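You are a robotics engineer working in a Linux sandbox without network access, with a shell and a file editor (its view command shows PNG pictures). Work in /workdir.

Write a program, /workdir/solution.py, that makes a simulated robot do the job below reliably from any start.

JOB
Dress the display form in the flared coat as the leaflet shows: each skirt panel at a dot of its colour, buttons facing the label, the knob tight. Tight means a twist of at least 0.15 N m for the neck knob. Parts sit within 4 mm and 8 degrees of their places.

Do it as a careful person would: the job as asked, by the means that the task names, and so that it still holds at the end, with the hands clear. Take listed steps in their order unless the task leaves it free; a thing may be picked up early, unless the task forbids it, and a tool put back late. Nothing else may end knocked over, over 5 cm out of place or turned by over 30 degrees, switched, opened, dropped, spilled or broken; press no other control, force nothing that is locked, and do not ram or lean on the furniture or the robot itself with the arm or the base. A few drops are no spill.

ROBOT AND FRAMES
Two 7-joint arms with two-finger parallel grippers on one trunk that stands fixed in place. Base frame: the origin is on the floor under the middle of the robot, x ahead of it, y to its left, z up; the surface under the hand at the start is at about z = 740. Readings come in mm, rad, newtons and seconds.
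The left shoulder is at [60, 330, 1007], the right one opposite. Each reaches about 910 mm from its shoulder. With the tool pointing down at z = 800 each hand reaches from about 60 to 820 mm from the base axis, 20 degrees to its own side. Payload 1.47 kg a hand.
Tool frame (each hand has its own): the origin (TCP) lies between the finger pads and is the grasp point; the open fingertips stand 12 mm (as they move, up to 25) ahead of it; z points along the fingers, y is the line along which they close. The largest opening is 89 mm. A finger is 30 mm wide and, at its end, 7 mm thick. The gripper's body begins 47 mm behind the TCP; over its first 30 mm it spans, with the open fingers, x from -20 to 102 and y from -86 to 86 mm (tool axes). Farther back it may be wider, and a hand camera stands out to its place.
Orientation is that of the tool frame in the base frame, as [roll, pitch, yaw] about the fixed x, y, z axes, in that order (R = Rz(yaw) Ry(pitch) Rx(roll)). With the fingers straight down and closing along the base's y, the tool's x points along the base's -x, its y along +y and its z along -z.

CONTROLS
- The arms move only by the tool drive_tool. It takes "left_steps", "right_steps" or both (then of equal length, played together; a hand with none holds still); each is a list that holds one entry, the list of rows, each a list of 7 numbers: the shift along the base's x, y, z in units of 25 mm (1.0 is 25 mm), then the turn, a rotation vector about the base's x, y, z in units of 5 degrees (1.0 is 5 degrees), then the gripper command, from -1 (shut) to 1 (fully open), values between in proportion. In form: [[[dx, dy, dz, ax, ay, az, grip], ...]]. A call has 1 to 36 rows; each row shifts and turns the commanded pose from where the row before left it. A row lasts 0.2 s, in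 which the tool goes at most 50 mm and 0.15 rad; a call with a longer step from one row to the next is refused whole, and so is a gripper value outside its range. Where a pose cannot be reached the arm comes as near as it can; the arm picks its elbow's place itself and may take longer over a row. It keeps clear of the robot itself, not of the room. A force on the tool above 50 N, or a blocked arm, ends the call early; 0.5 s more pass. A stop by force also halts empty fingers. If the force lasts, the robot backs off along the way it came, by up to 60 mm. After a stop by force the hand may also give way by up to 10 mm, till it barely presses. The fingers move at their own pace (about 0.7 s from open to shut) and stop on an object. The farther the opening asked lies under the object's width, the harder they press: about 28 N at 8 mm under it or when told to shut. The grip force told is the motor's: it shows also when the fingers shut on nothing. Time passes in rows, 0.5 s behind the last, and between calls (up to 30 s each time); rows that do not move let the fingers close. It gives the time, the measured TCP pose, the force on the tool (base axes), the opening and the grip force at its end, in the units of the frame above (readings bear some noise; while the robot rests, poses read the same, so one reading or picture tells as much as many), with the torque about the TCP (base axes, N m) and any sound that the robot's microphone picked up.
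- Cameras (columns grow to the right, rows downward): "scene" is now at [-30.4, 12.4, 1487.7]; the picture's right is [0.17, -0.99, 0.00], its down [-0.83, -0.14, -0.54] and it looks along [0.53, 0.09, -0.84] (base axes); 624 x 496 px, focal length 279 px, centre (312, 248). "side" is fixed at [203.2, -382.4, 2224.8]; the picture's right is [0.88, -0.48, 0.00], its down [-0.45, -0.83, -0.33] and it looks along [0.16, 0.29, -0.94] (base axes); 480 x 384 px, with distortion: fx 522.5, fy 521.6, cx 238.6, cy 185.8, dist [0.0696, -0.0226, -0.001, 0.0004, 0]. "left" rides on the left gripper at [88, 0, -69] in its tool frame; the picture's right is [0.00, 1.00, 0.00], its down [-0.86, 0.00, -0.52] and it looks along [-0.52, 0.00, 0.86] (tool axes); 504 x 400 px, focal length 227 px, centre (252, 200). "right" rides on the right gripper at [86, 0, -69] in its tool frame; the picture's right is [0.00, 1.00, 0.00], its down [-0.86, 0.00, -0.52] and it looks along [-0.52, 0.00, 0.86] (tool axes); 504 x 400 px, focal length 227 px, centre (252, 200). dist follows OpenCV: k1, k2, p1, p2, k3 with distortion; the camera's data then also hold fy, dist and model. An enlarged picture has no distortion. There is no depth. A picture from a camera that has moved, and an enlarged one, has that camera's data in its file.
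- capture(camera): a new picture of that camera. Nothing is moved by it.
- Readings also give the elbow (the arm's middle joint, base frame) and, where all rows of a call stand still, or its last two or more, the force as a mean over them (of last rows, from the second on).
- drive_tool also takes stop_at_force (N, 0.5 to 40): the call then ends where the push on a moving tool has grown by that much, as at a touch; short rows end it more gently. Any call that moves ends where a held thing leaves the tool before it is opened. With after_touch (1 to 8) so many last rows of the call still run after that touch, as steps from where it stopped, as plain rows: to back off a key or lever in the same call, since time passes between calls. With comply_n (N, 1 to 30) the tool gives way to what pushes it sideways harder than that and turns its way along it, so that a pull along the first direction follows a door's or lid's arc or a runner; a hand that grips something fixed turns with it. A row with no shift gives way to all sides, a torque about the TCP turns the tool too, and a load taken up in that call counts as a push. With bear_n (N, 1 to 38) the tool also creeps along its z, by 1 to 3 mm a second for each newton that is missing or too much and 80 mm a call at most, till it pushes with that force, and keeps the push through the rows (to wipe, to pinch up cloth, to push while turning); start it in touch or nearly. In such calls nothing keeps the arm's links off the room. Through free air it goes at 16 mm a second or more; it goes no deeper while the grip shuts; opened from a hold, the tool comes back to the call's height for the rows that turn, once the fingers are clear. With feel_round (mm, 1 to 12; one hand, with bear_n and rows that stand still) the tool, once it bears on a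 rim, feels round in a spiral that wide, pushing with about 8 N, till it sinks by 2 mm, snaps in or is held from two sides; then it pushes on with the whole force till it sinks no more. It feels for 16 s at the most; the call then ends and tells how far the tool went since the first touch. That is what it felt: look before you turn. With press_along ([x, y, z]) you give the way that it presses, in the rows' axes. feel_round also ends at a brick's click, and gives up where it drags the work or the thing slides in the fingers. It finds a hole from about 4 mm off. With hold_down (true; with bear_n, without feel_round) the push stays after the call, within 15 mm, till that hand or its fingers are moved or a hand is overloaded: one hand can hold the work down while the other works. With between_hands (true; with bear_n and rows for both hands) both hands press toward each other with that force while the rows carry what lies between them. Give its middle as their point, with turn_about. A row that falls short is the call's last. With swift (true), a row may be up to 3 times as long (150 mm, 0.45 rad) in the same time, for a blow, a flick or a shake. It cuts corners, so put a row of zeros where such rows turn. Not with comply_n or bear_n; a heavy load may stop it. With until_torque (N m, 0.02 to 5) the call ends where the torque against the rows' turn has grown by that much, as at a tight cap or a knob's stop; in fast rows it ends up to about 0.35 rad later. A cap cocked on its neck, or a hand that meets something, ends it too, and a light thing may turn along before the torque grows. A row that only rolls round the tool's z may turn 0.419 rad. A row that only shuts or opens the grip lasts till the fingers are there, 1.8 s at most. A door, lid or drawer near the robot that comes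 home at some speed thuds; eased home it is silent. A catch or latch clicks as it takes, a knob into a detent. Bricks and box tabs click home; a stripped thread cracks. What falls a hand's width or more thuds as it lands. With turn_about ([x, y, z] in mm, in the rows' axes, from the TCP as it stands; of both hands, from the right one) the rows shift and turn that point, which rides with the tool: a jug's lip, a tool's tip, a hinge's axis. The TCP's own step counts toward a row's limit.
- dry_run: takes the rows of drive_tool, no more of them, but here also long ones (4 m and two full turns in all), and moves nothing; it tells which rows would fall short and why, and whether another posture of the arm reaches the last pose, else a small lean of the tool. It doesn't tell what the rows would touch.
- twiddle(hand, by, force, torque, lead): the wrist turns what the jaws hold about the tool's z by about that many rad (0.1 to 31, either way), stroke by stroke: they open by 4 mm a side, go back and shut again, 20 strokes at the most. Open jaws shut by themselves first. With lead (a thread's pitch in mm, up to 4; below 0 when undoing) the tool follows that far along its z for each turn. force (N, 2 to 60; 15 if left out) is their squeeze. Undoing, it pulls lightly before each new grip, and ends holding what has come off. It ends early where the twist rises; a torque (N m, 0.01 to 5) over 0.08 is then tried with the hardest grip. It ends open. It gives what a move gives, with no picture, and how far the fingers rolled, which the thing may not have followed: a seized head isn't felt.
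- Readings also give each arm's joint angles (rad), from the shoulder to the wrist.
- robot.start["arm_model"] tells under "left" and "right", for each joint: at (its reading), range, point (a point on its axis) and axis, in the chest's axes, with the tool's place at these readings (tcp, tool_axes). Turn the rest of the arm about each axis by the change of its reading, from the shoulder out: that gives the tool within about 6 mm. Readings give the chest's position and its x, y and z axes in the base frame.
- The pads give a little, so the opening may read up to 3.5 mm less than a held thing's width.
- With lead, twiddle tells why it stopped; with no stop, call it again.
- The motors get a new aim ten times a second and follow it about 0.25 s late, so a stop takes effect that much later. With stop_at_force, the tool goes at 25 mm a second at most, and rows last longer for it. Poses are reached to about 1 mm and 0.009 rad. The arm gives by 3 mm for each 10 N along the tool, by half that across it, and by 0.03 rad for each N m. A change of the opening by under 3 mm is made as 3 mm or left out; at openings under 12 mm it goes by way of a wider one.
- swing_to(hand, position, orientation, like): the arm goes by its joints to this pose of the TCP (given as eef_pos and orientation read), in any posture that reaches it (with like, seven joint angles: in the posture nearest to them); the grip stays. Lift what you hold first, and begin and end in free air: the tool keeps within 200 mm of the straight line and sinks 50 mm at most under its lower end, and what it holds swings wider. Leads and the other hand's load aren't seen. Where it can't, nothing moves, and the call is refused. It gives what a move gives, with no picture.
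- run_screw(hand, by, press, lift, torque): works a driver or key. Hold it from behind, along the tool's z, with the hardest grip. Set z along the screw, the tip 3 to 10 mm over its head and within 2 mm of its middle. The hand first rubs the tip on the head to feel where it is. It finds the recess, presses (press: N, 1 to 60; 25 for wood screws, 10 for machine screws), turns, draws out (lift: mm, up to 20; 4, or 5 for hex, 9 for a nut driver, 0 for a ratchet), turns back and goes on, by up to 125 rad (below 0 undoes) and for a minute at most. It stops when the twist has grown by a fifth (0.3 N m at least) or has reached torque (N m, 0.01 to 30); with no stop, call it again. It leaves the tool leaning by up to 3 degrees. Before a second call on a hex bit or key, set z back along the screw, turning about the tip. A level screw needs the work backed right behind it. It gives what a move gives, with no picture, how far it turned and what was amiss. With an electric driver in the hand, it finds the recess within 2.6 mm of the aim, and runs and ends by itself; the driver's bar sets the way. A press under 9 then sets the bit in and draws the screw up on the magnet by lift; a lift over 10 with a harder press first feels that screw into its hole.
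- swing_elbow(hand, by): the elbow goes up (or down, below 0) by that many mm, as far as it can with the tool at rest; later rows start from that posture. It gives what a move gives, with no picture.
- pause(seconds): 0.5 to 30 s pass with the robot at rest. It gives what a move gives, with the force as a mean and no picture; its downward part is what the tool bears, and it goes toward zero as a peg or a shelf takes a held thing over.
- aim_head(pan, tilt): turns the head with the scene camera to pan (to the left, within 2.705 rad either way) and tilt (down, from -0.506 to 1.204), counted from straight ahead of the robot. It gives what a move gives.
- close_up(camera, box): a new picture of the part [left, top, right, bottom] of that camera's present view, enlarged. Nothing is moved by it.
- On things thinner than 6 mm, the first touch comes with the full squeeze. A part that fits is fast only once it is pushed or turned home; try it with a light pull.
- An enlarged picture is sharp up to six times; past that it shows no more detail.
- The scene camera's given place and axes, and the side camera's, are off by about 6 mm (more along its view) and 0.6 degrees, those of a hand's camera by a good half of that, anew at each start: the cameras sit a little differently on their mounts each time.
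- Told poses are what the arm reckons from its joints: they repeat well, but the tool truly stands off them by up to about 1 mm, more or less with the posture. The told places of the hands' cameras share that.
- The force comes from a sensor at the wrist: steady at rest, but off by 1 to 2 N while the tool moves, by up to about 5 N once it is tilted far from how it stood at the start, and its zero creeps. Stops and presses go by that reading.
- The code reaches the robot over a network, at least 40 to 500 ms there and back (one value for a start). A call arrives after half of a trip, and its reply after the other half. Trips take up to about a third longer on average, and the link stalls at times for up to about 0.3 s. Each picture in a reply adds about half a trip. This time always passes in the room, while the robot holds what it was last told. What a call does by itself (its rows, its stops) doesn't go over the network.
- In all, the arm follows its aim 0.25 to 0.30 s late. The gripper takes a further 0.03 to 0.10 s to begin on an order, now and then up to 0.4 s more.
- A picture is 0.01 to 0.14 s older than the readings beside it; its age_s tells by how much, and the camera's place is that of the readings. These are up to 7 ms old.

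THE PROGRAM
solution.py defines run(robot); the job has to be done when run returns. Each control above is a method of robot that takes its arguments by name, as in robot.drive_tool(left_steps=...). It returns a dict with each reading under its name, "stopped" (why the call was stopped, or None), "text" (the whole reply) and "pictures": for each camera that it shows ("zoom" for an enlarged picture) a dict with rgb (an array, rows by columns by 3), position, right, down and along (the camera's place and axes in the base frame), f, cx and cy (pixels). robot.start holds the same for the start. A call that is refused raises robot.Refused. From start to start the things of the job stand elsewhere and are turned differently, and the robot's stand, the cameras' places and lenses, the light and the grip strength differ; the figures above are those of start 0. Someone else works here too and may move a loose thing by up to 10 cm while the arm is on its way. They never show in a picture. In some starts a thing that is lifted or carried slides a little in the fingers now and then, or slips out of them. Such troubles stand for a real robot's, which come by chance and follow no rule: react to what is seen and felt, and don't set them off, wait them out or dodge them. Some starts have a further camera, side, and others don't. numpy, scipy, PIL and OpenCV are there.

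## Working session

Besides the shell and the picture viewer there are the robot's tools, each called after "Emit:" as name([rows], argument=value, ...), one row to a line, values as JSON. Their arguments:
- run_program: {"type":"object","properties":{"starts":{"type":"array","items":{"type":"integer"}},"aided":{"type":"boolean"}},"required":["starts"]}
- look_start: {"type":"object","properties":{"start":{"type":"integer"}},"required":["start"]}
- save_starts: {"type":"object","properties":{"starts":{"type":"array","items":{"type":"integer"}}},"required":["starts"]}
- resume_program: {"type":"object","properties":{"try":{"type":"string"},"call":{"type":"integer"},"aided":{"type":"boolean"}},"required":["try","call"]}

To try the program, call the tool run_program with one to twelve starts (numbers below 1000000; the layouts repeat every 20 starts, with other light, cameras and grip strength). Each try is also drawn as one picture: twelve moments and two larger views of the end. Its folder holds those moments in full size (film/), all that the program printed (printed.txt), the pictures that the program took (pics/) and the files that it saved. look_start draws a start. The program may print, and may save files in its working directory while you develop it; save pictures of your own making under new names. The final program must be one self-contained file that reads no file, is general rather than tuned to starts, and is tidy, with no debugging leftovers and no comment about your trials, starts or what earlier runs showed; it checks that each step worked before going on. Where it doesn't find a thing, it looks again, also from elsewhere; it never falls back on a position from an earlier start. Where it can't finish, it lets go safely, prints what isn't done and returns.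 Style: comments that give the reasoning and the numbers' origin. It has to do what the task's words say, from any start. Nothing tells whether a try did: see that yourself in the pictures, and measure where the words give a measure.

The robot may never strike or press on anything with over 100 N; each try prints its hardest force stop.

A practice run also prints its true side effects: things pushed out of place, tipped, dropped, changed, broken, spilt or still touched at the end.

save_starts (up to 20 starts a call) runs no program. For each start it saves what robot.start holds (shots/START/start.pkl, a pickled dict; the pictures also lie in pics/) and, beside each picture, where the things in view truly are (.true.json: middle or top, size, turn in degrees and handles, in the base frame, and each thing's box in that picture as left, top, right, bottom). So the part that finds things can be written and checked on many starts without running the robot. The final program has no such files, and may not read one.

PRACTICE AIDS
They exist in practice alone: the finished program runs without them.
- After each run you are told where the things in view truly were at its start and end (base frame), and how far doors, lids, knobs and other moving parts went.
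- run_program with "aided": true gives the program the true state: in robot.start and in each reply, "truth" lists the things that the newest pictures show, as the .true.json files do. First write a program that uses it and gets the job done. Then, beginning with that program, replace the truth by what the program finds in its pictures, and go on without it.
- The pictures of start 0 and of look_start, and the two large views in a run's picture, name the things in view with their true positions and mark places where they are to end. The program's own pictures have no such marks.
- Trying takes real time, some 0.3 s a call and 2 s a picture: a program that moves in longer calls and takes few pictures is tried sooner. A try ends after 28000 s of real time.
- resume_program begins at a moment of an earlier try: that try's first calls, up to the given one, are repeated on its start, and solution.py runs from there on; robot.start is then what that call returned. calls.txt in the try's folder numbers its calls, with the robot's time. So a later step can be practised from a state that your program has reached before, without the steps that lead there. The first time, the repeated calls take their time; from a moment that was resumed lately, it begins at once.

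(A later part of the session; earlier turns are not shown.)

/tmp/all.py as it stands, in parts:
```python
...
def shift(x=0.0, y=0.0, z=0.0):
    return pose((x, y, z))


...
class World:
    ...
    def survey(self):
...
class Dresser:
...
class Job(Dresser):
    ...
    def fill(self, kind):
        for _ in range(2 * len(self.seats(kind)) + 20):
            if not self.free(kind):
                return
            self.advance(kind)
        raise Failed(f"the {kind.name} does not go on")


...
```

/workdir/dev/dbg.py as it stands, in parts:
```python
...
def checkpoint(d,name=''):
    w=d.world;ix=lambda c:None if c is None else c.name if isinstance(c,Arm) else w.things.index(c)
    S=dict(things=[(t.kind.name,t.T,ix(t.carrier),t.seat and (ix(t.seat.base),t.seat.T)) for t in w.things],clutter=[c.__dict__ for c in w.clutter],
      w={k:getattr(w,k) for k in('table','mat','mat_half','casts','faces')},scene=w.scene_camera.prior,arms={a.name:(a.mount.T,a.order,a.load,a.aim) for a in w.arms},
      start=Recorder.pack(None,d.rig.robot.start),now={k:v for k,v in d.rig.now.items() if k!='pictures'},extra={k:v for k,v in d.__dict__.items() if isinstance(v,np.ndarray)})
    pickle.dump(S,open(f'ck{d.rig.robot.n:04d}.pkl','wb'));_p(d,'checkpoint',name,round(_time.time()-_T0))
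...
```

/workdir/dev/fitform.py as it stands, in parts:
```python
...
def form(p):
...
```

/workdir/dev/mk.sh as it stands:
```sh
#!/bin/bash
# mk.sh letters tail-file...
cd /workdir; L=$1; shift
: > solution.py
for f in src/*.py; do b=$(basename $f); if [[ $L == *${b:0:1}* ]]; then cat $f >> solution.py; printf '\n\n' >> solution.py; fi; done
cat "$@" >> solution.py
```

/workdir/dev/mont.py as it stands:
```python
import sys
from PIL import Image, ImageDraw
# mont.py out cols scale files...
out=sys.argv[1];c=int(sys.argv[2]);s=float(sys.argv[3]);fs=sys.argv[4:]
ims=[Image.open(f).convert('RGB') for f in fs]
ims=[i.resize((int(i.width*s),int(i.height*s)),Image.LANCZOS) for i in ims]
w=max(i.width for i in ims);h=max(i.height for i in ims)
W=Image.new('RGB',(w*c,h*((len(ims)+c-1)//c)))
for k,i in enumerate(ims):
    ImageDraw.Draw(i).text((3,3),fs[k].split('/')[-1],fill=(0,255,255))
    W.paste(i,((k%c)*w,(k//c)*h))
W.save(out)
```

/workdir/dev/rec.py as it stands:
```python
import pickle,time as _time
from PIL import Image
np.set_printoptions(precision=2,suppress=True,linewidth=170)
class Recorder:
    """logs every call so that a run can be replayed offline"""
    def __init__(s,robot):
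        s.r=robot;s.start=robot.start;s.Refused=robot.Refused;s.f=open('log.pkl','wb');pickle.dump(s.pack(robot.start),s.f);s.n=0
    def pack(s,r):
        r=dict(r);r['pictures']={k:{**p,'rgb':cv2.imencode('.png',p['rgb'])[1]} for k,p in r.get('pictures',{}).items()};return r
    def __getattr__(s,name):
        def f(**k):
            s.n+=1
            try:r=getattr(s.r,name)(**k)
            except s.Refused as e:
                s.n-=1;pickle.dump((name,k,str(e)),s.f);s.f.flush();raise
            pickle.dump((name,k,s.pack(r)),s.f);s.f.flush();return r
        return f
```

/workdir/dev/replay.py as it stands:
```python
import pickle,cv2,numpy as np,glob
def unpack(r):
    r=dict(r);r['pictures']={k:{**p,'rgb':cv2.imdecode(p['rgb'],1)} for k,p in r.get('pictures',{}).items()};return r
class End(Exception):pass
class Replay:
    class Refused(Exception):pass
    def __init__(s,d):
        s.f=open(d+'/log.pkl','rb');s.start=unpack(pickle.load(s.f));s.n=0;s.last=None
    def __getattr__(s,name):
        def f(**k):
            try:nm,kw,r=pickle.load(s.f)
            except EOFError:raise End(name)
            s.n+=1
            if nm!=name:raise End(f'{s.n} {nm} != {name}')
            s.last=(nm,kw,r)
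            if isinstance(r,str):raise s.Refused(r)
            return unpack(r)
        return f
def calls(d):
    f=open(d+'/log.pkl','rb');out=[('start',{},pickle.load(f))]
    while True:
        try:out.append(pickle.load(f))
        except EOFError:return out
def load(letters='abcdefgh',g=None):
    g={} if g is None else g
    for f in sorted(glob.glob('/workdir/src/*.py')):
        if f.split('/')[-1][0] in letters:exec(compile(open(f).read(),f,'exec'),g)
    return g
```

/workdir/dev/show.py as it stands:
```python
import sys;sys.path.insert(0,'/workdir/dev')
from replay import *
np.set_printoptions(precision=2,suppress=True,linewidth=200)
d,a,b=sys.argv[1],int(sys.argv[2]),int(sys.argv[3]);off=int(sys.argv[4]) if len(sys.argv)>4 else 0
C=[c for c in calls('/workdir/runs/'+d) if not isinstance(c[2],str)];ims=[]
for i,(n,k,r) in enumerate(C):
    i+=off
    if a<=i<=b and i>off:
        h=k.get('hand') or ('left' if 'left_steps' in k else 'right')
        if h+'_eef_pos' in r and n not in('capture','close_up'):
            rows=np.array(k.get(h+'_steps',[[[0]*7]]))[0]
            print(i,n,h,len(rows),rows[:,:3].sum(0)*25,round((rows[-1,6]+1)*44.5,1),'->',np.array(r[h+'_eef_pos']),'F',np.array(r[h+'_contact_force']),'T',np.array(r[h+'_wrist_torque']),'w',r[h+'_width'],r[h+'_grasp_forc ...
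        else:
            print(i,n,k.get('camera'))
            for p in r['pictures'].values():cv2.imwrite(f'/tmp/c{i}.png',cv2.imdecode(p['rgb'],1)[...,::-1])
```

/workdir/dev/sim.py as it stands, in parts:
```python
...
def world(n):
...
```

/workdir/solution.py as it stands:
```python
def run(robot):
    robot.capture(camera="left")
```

```bash
cd /workdir; cat > dev/t7.py <<'E'
_mis=misfit
def misfit(kind,T,goal):
    d=inv(goal)@T
    if LAX[0]:T=goal@shift(z=-np.clip(d[2,3],-12,12))@d
    return _mis(kind,T,goal)
LAX=[False]
_ins=Dresser.insert
def insert(self,st,th):
    LAX[0]=True;r=_ins(self,st,th);LAX[0]=False;return r
Dresser.insert=insert
_in=Dresser.inspect
def inspect(self,arm,th):
    _in(self,arm,th);return True
Dresser.inspect=inspect
_seats=Job.seats
def seats(self,kind):
    S=_seats(self,kind)
    return [Seat(s.base,shift(z=-2)@s.T) if s.base is self.world.form else s for s in S]
Job.seats=seats
def run(robot):
    robot=Recorder(robot);d=Job(robot);w=d.world;w.survey();d.home=w.form.T;checkpoint(d)
    for k in (BELT,BODICE,SLEEVE,COLLAR,DISC):d.fill(k)
E
dev/mk.sh abcdefgh dev/rec.py dev/dbg.py dev/t7.py
```

```text
(no output)
```

Emit:
run_program(starts=[0])

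```text
start 0: the program crashed; ended at 230 s after 124 calls; force stops 0; side effects: none; picture: runs/018_start0/film.png
truly, at the start (base frame, mm): skirt panel middle [358.0, 323.0, 755.0], turned 180.0 degrees; skirt panel middle [424.0, 323.0, 755.0], turned 180.0 degrees; skirt panel middle [490.0, 323.0, 755.0], turned 180.0 degrees; skirt panel middle [556.0, 323.0, 755.0], turned 180.0 degrees; skirt panel middle [622.0, 323.0, 755.0], turned 180.0 degrees; skirt panel middle [358.0, -103.0, 755.0], turned 0.0 degrees; skirt panel middle [424.0, -103.0, 755.0], turned 0.0 degrees; skirt panel middle [490.0, -103.0, 755.0], turned 0.0 degrees; skirt panel middle [556.0, -103.0, 755.0], turned 0.0 degrees; skirt panel middle [622.0, -103.0, 755.0], turned 0.0 degrees; coat sleeve middle [570.0, 507.0, 816.0], turned 90.0 degrees; coat sleeve middle [570.0, 443.0, 816.0], turned -90.0 degrees; waist belt middle [320.0, -313.0, 754.0], turned -35.0 degrees; coat bodice middle [337.0, 472.0, 799.0], turned 92.0 degrees; stand collar middle [644.0, -308.0, 755.0], turned -28.0 degrees; neck disc middle [530.0, -305.0, 753.0], turned -5.0 degrees
truly, at the end (base frame, mm): skirt panel middle [358.0, 323.0, 755.0], turned 180.0 degrees; skirt panel middle [424.0, 323.0, 755.0], turned 180.0 degrees; skirt panel middle [490.0, 323.0, 755.0], turned 180.0 degrees; skirt panel middle [556.0, 323.0, 755.0], turned 180.0 degrees; skirt panel middle [622.0, 323.0, 755.0], turned 180.0 degrees; skirt panel middle [358.0, -103.0, 755.0], turned 0.0 degrees; skirt panel middle [424.0, -103.0, 755.0], turned 0.0 degrees; skirt panel middle [490.0, -103.0, 755.0], turned 0.0 degrees; skirt panel middle [556.0, -103.0, 755.0], turned 0.0 degrees;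 skirt panel middle [622.0, -103.0, 755.0], turned 0.0 degrees; coat sleeve middle [570.0, 507.0, 816.0], turned 90.0 degrees; coat sleeve middle [570.0, 443.0, 816.0], turned -90.0 degrees; waist belt middle [510.0, 110.0, 896.0], turned 127.0 degrees; coat bodice middle [510.0, 109.0, 952.0], turned -90.0 degrees; stand collar middle [644.0, -308.0, 755.0], turned -28.0 degrees; neck disc middle [530.0, -305.0, 753.0], turned -5.0 degrees
8 -5.7  0.1]
[77 148s]   sight [ -0.4   0.9 131.5  -0.2  -2.9   0.4] F [ 0.8 -0.8  1.4] w 57.6
[81]    stopped: stopped in row 7 (right hand): the force on the tool changed by as much as was asked; the commanded pose now lies on the row's line, as far along as the tool got [ 1.  -0.1  2.6]
[82 166s] refit belt 0.91 1 moved [-0.4  0.   0.1 -0.6  3.7 -0.4]
[82 166s]   sight [-0.3  0.   1.9 -0.6  3.8 -0.4] F [ 1.  -0.1  2.6] w 57.6
[86 168s] refit belt 0.87 2 moved [-0.   0.3 -1.5  0.4 -4.2 -0.1]
[86 168s] INSPECT belt True [-0.1  0.2  0.1 -0.2 -0.6 -0.5] form [510.1 110.5 765.2] 180.0
[86 168s] checkpoint belt 199
[95 186s] refit bodice 0.92 2 moved [ 0.   0.4  0.3  0.2 -0.   0.3]
[99 194s] take bodice left True cost 0.0 grip [0] w 22.0 F [ 0.1 -0.4 -0.5]
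[101 194s] refit bodice 0.93 2 moved [-0.1  0.6 -0.4  0.3 -0.   0.2]
   carried: strays(direct) 27 dq 7.9
[105 199s] refit bodice 0.9 2 moved [ 0.3 -0.2 -0.1 -0.1 -0.2  0. ]
[105 199s]   sight [ -0.1   0.6 142.    0.1  -0.    0. ] F [ 0.5 -0.3 -0.6] w 22.0
[108 201s] refit bodice 0.9 2 moved [ 0.2  0.1  0.2  0.  -0.   0. ]
[108 201s]   sight [ -0.4  -0.  120.9   0.1  -0.    0. ] F [-0.1 -0.6 -0.4] w 22.0
[113 215s] refit bodice 0.92 2 moved [ 0.4  0.   0.2  0.  -0.2 -0.1]
[113 215s]   sight [-0.1  0.5  1.3  0.  -0.2  0. ] F [-0.3 -0.7 -0.6] w 22.0
[117 219s] refit bodice 0.92 2 moved [-0.2  0.1 -1.4  0.   0.1 -0.1]
[117 219s] INSPECT bodice True [-0.3  0.7 -0.1 -0.  -0.1 -0.1] form [510.1 110.  765. ] -180.0
[117 219s] checkpoint bodice 253
[124 229s] refit sleeve 0.55 2 moved [ 0.8 -0.2 -1.5 -0.3 -0.3  0.1]
Traceback (most recent call last):
  File "solution.py", line 1958, in run
    for k in (BELT,BODICE,SLEEVE,COLLAR,DISC):d.fill(k)
                                              ~~~~~~^^^
  File "solution.py", line 1845, in fill
    self.advance(kind)
    ~~~~~~~~~~~~^^^^^^
  File "solution.py", line 1929, in advance
    t=_time.time();_adv(self,kind)
                   ~~~~^^^^^^^^^^^
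  File "solution.py", line 1839, in advance
    self.take(plan.take)
    ~~~~~~~~~^^^^^^^^^^^
  File "solution.py", line 1882, in g
    r=f(self,*a,**k);after(self,r,*a,**k);return r
  File "solution.py", line 1658, in take
    raise Astray(thing)
<run_path>.Astray: <<run_path>.Thing object at 0x7f534ab81d50>
```

```bash
cd /workdir; cat runs/018_start0/printed.txt
```

```text
[45 100s] checkpoint  117
[49 110s] refit belt 0.92 2 moved [ 1.8 -0.3  1.7 -6.8 -5.4 -4.3]
[49 110s] take belt right False cost 0.0 grip [10] w 72.0 F [ 1.  -0.6  1.4]
[49 110s] checkpoint belt 126
[55 119s] refit belt 0.71 2 moved [ 0.4  0.2 -0.3 -0.2 -0.3 -1.4]
[59 128s] take belt right True cost 0.0 grip [10] w 57.6 F [-1.5  0.1 -0.4]
[61 128s] refit belt 0.69 2 moved [ 0.2  0.1 -0.9  0.3 -0.7  1.3]
   carried: strays(direct) 67 dq 6.3
[65 136s] refit belt 0.58 2 moved [ 0.6  0.  -0.3 -0.1 -7.2  0.4]
[65 136s]   sight [ -0.1  -0.5 154.6  -0.3  -7.4   0.8] F [ 0.9 -0.6  1.9] w 57.6
[68 139s] refit belt 0.92 2 moved [-0.6  0.1  0.7  1.6  7.8  0.1]
[68 139s]   sight [  0.2  -0.4 132.5   1.7   7.7   0.1] F [ 0.8 -1.1  1.4] w 57.6
[71 142s] refit belt 0.6 2 moved [ 0.4 -0.  -0.7  0.2 -4.5  0. ]
[71 142s]   sight [ -0.8   0.2 130.7   0.4  -2.3   0.3] F [ 0.5 -0.7  1.6] w 57.6
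[74 145s] refit belt 0.53 2 moved [-0.4 -0.1  0.4 -0.6  2.5 -0.3]
[74 145s]   sight [ -0.6   0.1 132.3  -0.3   1.5  -0.4] F [ 1.1 -0.5  1.5] w 57.6
[77 148s] refit belt 0.6 2 moved [ 0.4 -0.1 -0.6 -1.8 -5.7  0.1]
[77 148s]   sight [ -0.4   0.9 131.5  -0.2  -2.9   0.4] F [ 0.8 -0.8  1.4] w 57.6
[81]    stopped: stopped in row 7 (right hand): the force on the tool changed by as much as was asked; the commanded pose now lies on the row's line, as far along as the tool got [ 1.  -0.1  2.6]
[82 166s] refit belt 0.91 1 moved [-0.4  0.   0.1 -0.6  3.7 -0.4]
[82 166s]   sight [-0.3  0.   1.9 -0.6  3.8 -0.4] F [ 1.  -0.1  2.6] w 57.6
[86 168s] refit belt 0.87 2 moved [-0.   0.3 -1.5  0.4 -4.2 -0.1]
[86 168s] INSPECT belt True [-0.1  0.2  0.1 -0.2 -0.6 -0.5] form [510.1 110.5 765.2] 180.0
[86 168s] checkpoint belt 199
[95 186s] refit bodice 0.92 2 moved [ 0.   0.4  0.3  0.2 -0.   0.3]
[99 194s] take bodice left True cost 0.0 grip [0] w 22.0 F [ 0.1 -0.4 -0.5]
[101 194s] refit bodice 0.93 2 moved [-0.1  0.6 -0.4  0.3 -0.   0.2]
   carried: strays(direct) 27 dq 7.9
[105 199s] refit bodice 0.9 2 moved [ 0.3 -0.2 -0.1 -0.1 -0.2  0. ]
[105 199s]   sight [ -0.1   0.6 142.    0.1  -0.    0. ] F [ 0.5 -0.3 -0.6] w 22.0
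[108 201s] refit bodice 0.9 2 moved [ 0.2  0.1  0.2  0.  -0.   0. ]
[108 201s]   sight [ -0.4  -0.  120.9   0.1  -0.    0. ] F [-0.1 -0.6 -0.4] w 22.0
[113 215s] refit bodice 0.92 2 moved [ 0.4  0.   0.2  0.  -0.2 -0.1]
[113 215s]   sight [-0.1  0.5  1.3  0.  -0.2  0. ] F [-0.3 -0.7 -0.6] w 22.0
[117 219s] refit bodice 0.92 2 moved [-0.2  0.1 -1.4  0.   0.1 -0.1]
[117 219s] INSPECT bodice True [-0.3  0.7 -0.1 -0.  -0.1 -0.1] form [510.1 110.  765. ] -180.0
[117 219s] checkpoint bodice 253
[124 229s] refit sleeve 0.55 2 moved [ 0.8 -0.2 -1.5 -0.3 -0.3  0.1]
Traceback (most recent call last):
  File "solution.py", line 1958, in run
    for k in (BELT,BODICE,SLEEVE,COLLAR,DISC):d.fill(k)
                                              ~~~~~~^^^
  File "solution.py", line 1845, in fill
    self.advance(kind)
    ~~~~~~~~~~~~^^^^^^
  File "solution.py", line 1929, in advance
    t=_time.time();_adv(self,kind)
                   ~~~~^^^^^^^^^^^
  File "solution.py", line 1839, in advance
    self.take(plan.take)
    ~~~~~~~~~^^^^^^^^^^^
  File "solution.py", line 1882, in g
    r=f(self,*a,**k);after(self,r,*a,**k);return r
  File "solution.py", line 1658, in take
    raise Astray(thing)
<run_path>.Astray: <<run_path>.Thing object at 0x7f534ab81d50>
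```

```bash
cd /workdir; R=runs/018_start0; python dev/mont.py /tmp/a.png 1 1.3 $R/o0065_sight.jpg $R/o0068_sight.jpg; python dev/show.py 018_start0 46 125 >/tmp/s.txt; python dev/mont.py /tmp/b.png 2 1.4 /tmp/c67.png /tmp/c68.png /tmp/c123.png /tmp/c124.png
```

```text
(no output)
```

View /tmp/a.png

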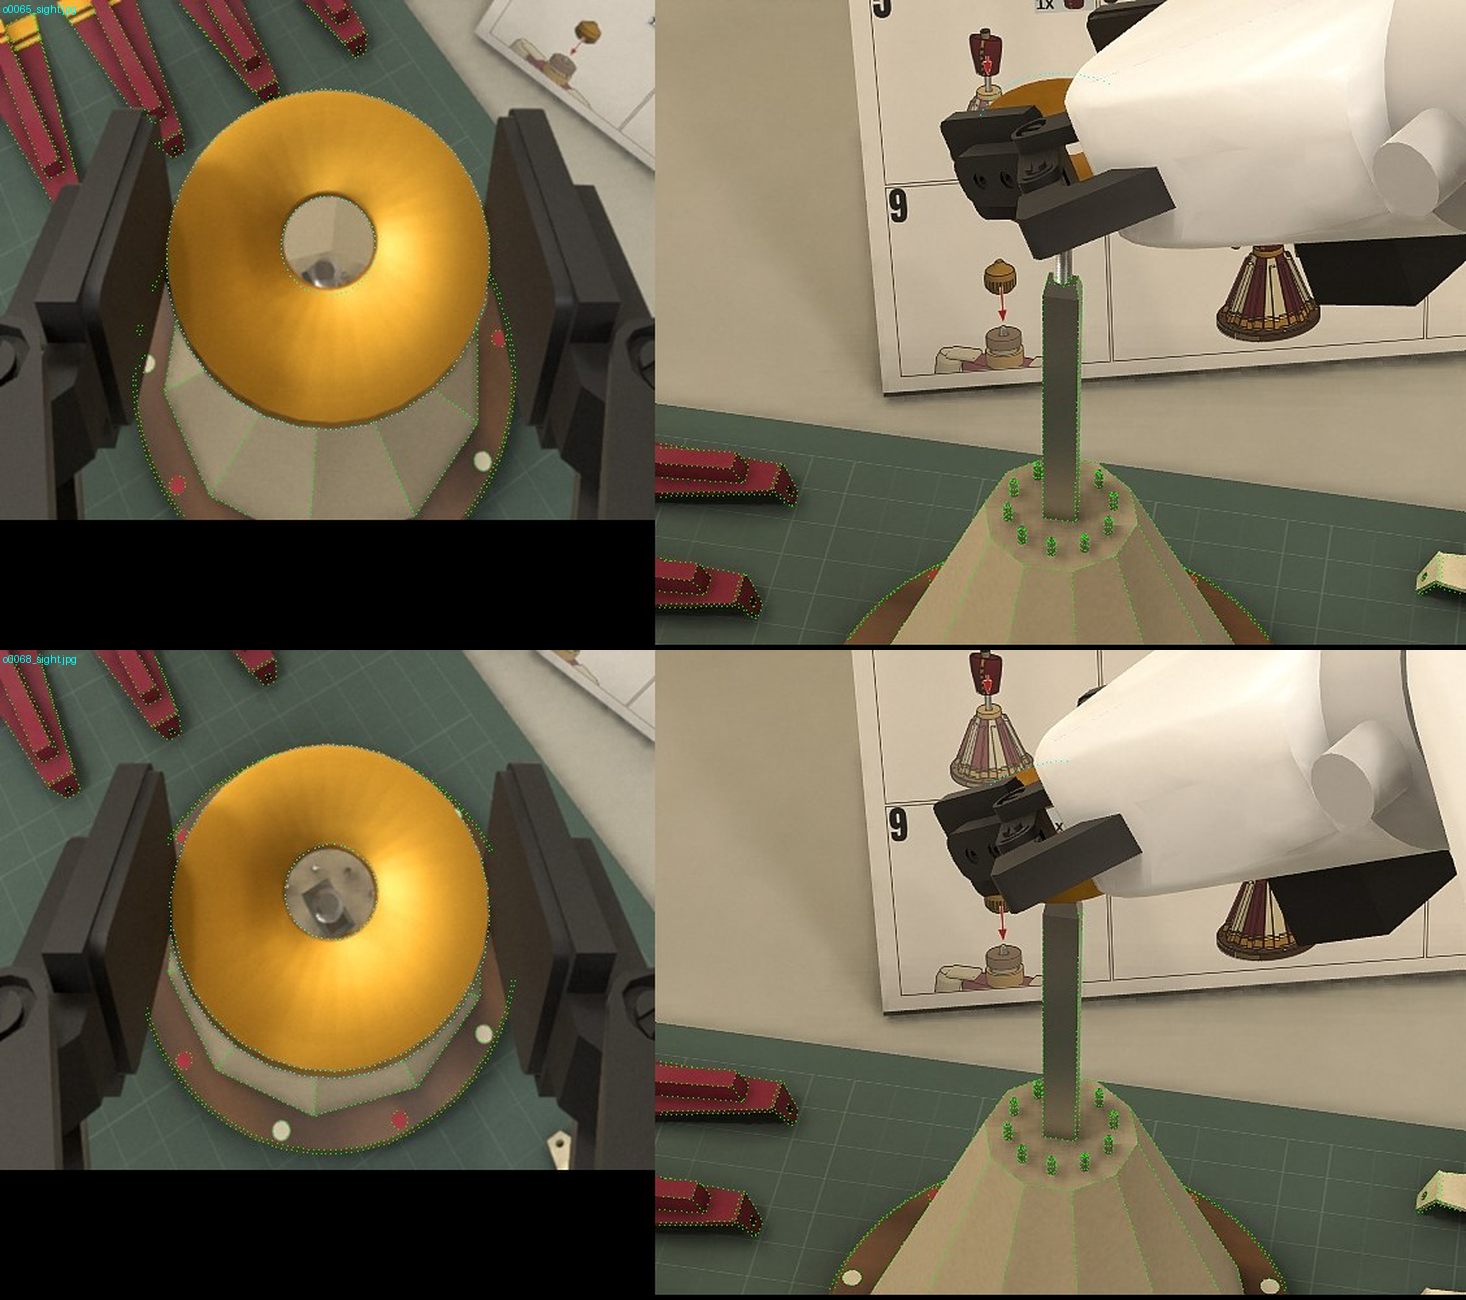

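View /tmp/b.png

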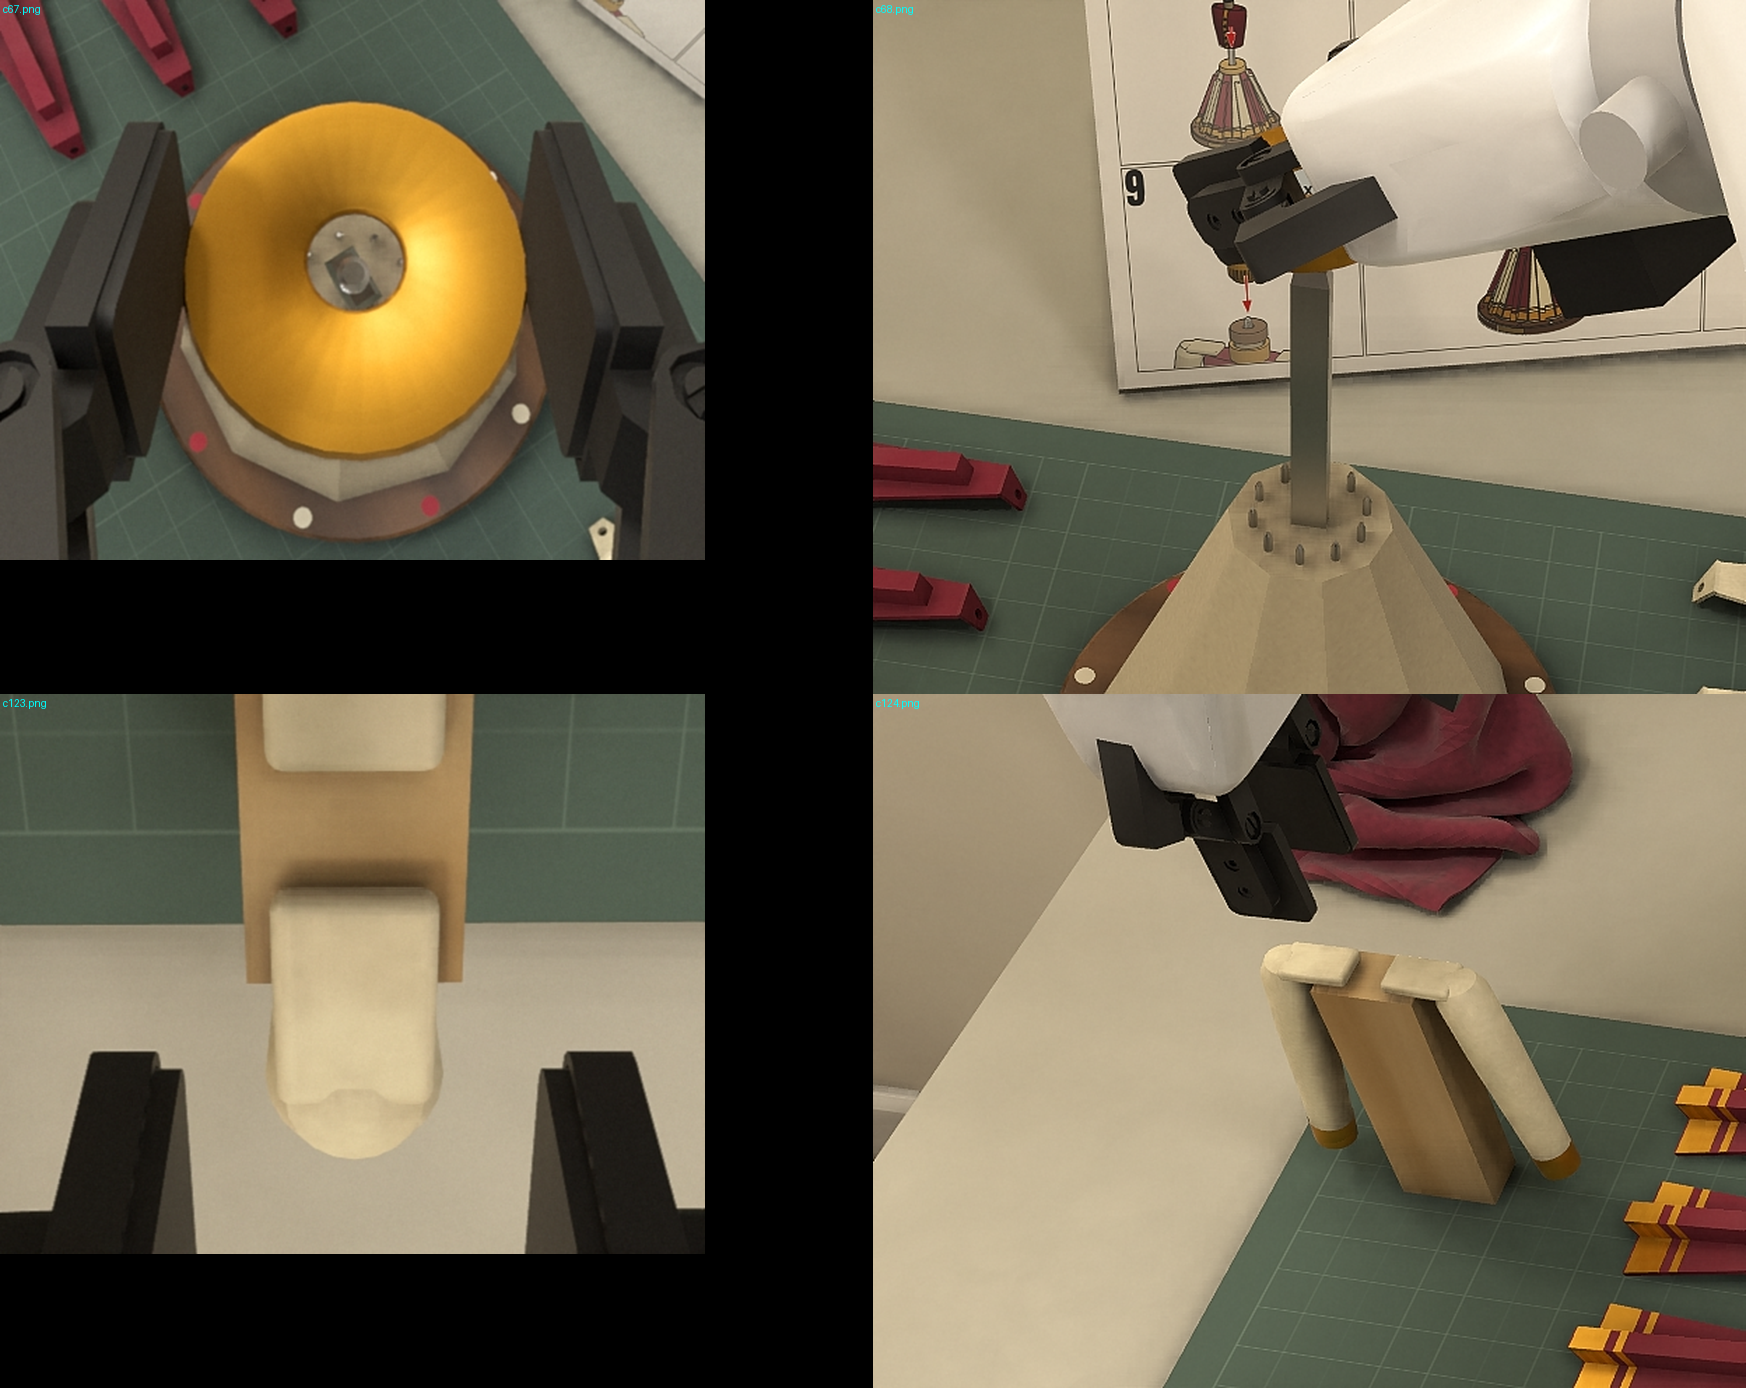

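```bash
cd /workdir; R=runs/018_start0; python dev/mont.py /tmp/a.png 1 1.4 $R/o0124_refit.jpg $R/o0117_inspect.jpg; cat dev/fitparts2.py | head -60; grep -n "def shapefit" -A32 dev/tools.py
```

```text
exec(open('/workdir/dev/tools.py').read())
he={h:Link(HE0[h]) for h in HANDS};RUN='006_start0'
K=53/125
def panel(p):
    s=Shape()
    def sect(z,o0,o1,w): return rectangle(7.5-K*z+o0,7.5-K*z+o1,-w,w,z)
    wid=lambda z:p['w0']+(p['w1']-p['w0'])*(z-p['zt'])/(p['zb']-p['zt'])
    s.loft(sect(p['zt'],p['g'],p['t'],p['w0']),sect(p['zb'],p['g'],p['t'],p['w1']),hide=(0,))
    s.loft(sect(p['zr'],p['t'],p['h0'],p['wr']),sect(p['zb'],p['t'],p['h1'],p['wr']))
    tab=lambda z:np.array([[p['xa'],-p['wa'],z],[p['xb'],-p['wb'],z],[p['xb'],p['wb'],z],[p['xa'],p['wa'],z]])
    s.loft(tab(p['tb']),tab(2))
    s.line(ring(p['rh'],2,n=20),Z)
    N=(1,0,K)
    for k in('s1','s2','s3'):
        z=p[k];x=7.5-K*z;w=wid(z);h=p['h0']+(p['h1']-p['h0'])*(z-p['zr'])/(p['zb']-p['zr'])
        s.line([(x+h,-p['wr'],z),(x+h,p['wr'],z)],N,False)
        for g in(-1,1):
            s.line([(x+p['t'],g*p['wr'],z),(x+p['t'],g*w,z)],N,False);s.line([(x+p['t'],g*p['wr'],z),(x+h,g*p['wr'],z)],g*Y,False)
    return s
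if 'p' in sys.argv:
    P=dict(zt=0,zb=-120.7,g=.24,t=2.34,w0=8.4,w1=25,zr=-12,h0=12,h1=12,wr=5,xa=-5.6,wa=4.1,xb=9.8,wb=8.35,tb=0,rh=2.25,s1=-106.6,s2=-102.6,s3=-99.7)
    T=pose((358.2,-33.7,754.7),spin(-Z*np.pi/2)@spin(-Y*62*DEG))@shift(0,0,-2)
    b=Body(panel(P),Link(T,(3,.05)));N=[f'pan{i}' for i in range(7)]+['tab0','tab1','tab2'];V=[lv(RUN,n,'right',he) for n in N]
    pairs=[(v,b) for v in V]
    shapefit(panel,P,[k for k in P if k not in('zt',)],pairs,reaches=(4,3,3,2,2));print(b.T,np.degrees(np.arccos(b.T[2,2])))
    montage([draw(V[i],[b],1.2) for i in(0,1,3,7,8,9)],3)
ZS=[0,14,28,42,54,64,74]
def bodice(p):
    s=Shape();rings=[ring(p[f'a{i}'],z,p[f'b{i}']) for i,z in enumerate(ZS)]+[ring(p['at'],p['zt'],p['bt'])]
    s.loft(*rings,hide=range(1,len(ZS)))
    s.loft(ring(p['rn'],p['zt']),ring(p['rn'],p['zn']-1),ring(p['rn2'],p['zn']))
    s.line(rectangle(-p['bx'],p['bx'],-p['by'],p['by'],p['zn']),Z)
    for g in(-1,1):
        s.line(rectangle(-p['sx'],p['sx'],g*p['sc']-p['sy'],g*p['sc']+p['sy'],p['zt']),Z)
        s.line([(r[0,0]+p['po'],g*p['pw'],r[0,2]) for r in rings],X,False)
    return s
if 'b' in sys.argv:
    P=dict(zt=82.4,at=13.5,bt=38.5,rn=11,rn2=10,zn=100,bx=4.1,by=6.6,sx=4.3,sy=1.7,sc=30.1,pw=5,po=.3)
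    for i,(a,c) in enumerate([(22.9,26.9),(25,29.6),(26.6,32.5),(27.7,35.5),(26.8,37.5),(24.6,38.75),(19.9,39.9)]):P[f'a{i}']=a;P[f'b{i}']=c
    b=Body(bodice(P),Link(pose((335.5,472,749),spin(Z*2*DEG)),(3,3,.03,.002,.002,.05)));N=[f'bod{i}' for i in range(6)]+['bodtop0','bodtop1'];V=[lv(RUN,n,'left',he) for n in N]
    pairs=[(v,b) for v in V]
    fit(pairs[:6],(8,6,4))
    shapefit(bodice,P,list(P),pairs,reaches=(6,4,3,3,2,2),sig=1.);print(b.T)
    montage([draw(V[i],[b],1.2) for i in(1,2,3,5,6,7)],3)
25:def shapefit(maker,P,free,pairs,reaches=(8,6,4,3,2,2,2),step=4,sig=2.0,extra=()):
26-    """joint fit of shape numbers and links; pairs (view, body) whose body.shape is remade by maker(P)"""
27-    allp=list(pairs)+list(extra)
28-    links=list({id(k):k for v,b in allp for k in v.links+b.links if k.sigma is not None}.values())
29-    col={id(k):6*i for i,k in enumerate(links)};n0=6*len(links);P0=dict(P)
30-    firm=np.concatenate([k.sigma for k in links]+[np.full(len(free),sig)])**-2.
31-    for reach in reaches:
32-        S=maker(P)
33-        for v,b in pairs:b.shape=S
34-        M=[]
35-        for v,b in allp:
36-            ids,al,pts,px,nr=outline_ids(v,b,step);M.append((ids,al,nr,*v.edges_near(px,nr,reach)) if len(ids) else None)
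37-        for cut in(1.5*reach,reach,.8*reach):
38-            S=maker(P);dE=[]
39-            for v,b in pairs:b.shape=S
40-            for k in free:
41-                Q=dict(P);Q[k]+=.01;dE.append((maker(Q).edges[:,:6]-S.edges[:,:6])/.01)
42-            H=np.diag(firm);g=-firm*np.concatenate([twist(inv(k.prior)@k.T) for k in links]+[[P[k]-P0[k] for k in free]]);rep=[]
43-            for j,((v,b),m) in enumerate(zip(allp,M)):
44-                if m is None:continue
45-                ids,al,nr,found,wt=m;e=b.shape.edges;pts=e[ids,:3]+al[:,None]*(e[ids,3:6]-e[ids,:3])
46-                W=apply(b.T,pts);c=apply(inv(v.T),W);miss=np.sum((found-v.project(W))*nr,1)
47-                sl=(np.column_stack([nr,-np.sum(nr*c[:,:2],1)/c[:,2]])*v.f/c[:,2:])@v.T[:3,:3].T
48-                J=np.zeros((len(pts),len(g)))
49-                for sign,ls in((1,b.links),(-1,v.links)):
50-                    F=np.eye(4)
51-                    for k in ls:
52-                        F=F@k.T
53-                        if k.sigma is not None:
54-                            s=sign*sl@F[:3,:3];J[:,col[id(k)]:col[id(k)]+6]+=np.hstack([s,np.cross(apply(inv(F),W),s)])
55-                if j<len(pairs):
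56-                    for i,d in enumerate(dE):J[:,n0+i]=np.sum((sl@b.T[:3,:3])*(d[ids,:3]*(1-al[:,None])+d[ids,3:]*al[:,None]),1)
57-                w=wt*np.clip(1-(miss/cut)**2,0,1)**2/.7**2;H+=J.T@(J*w[:,None]);g+=J.T@(w*miss);rep.append(np.mean((abs(miss)<1.3)&(wt>.3)))
```

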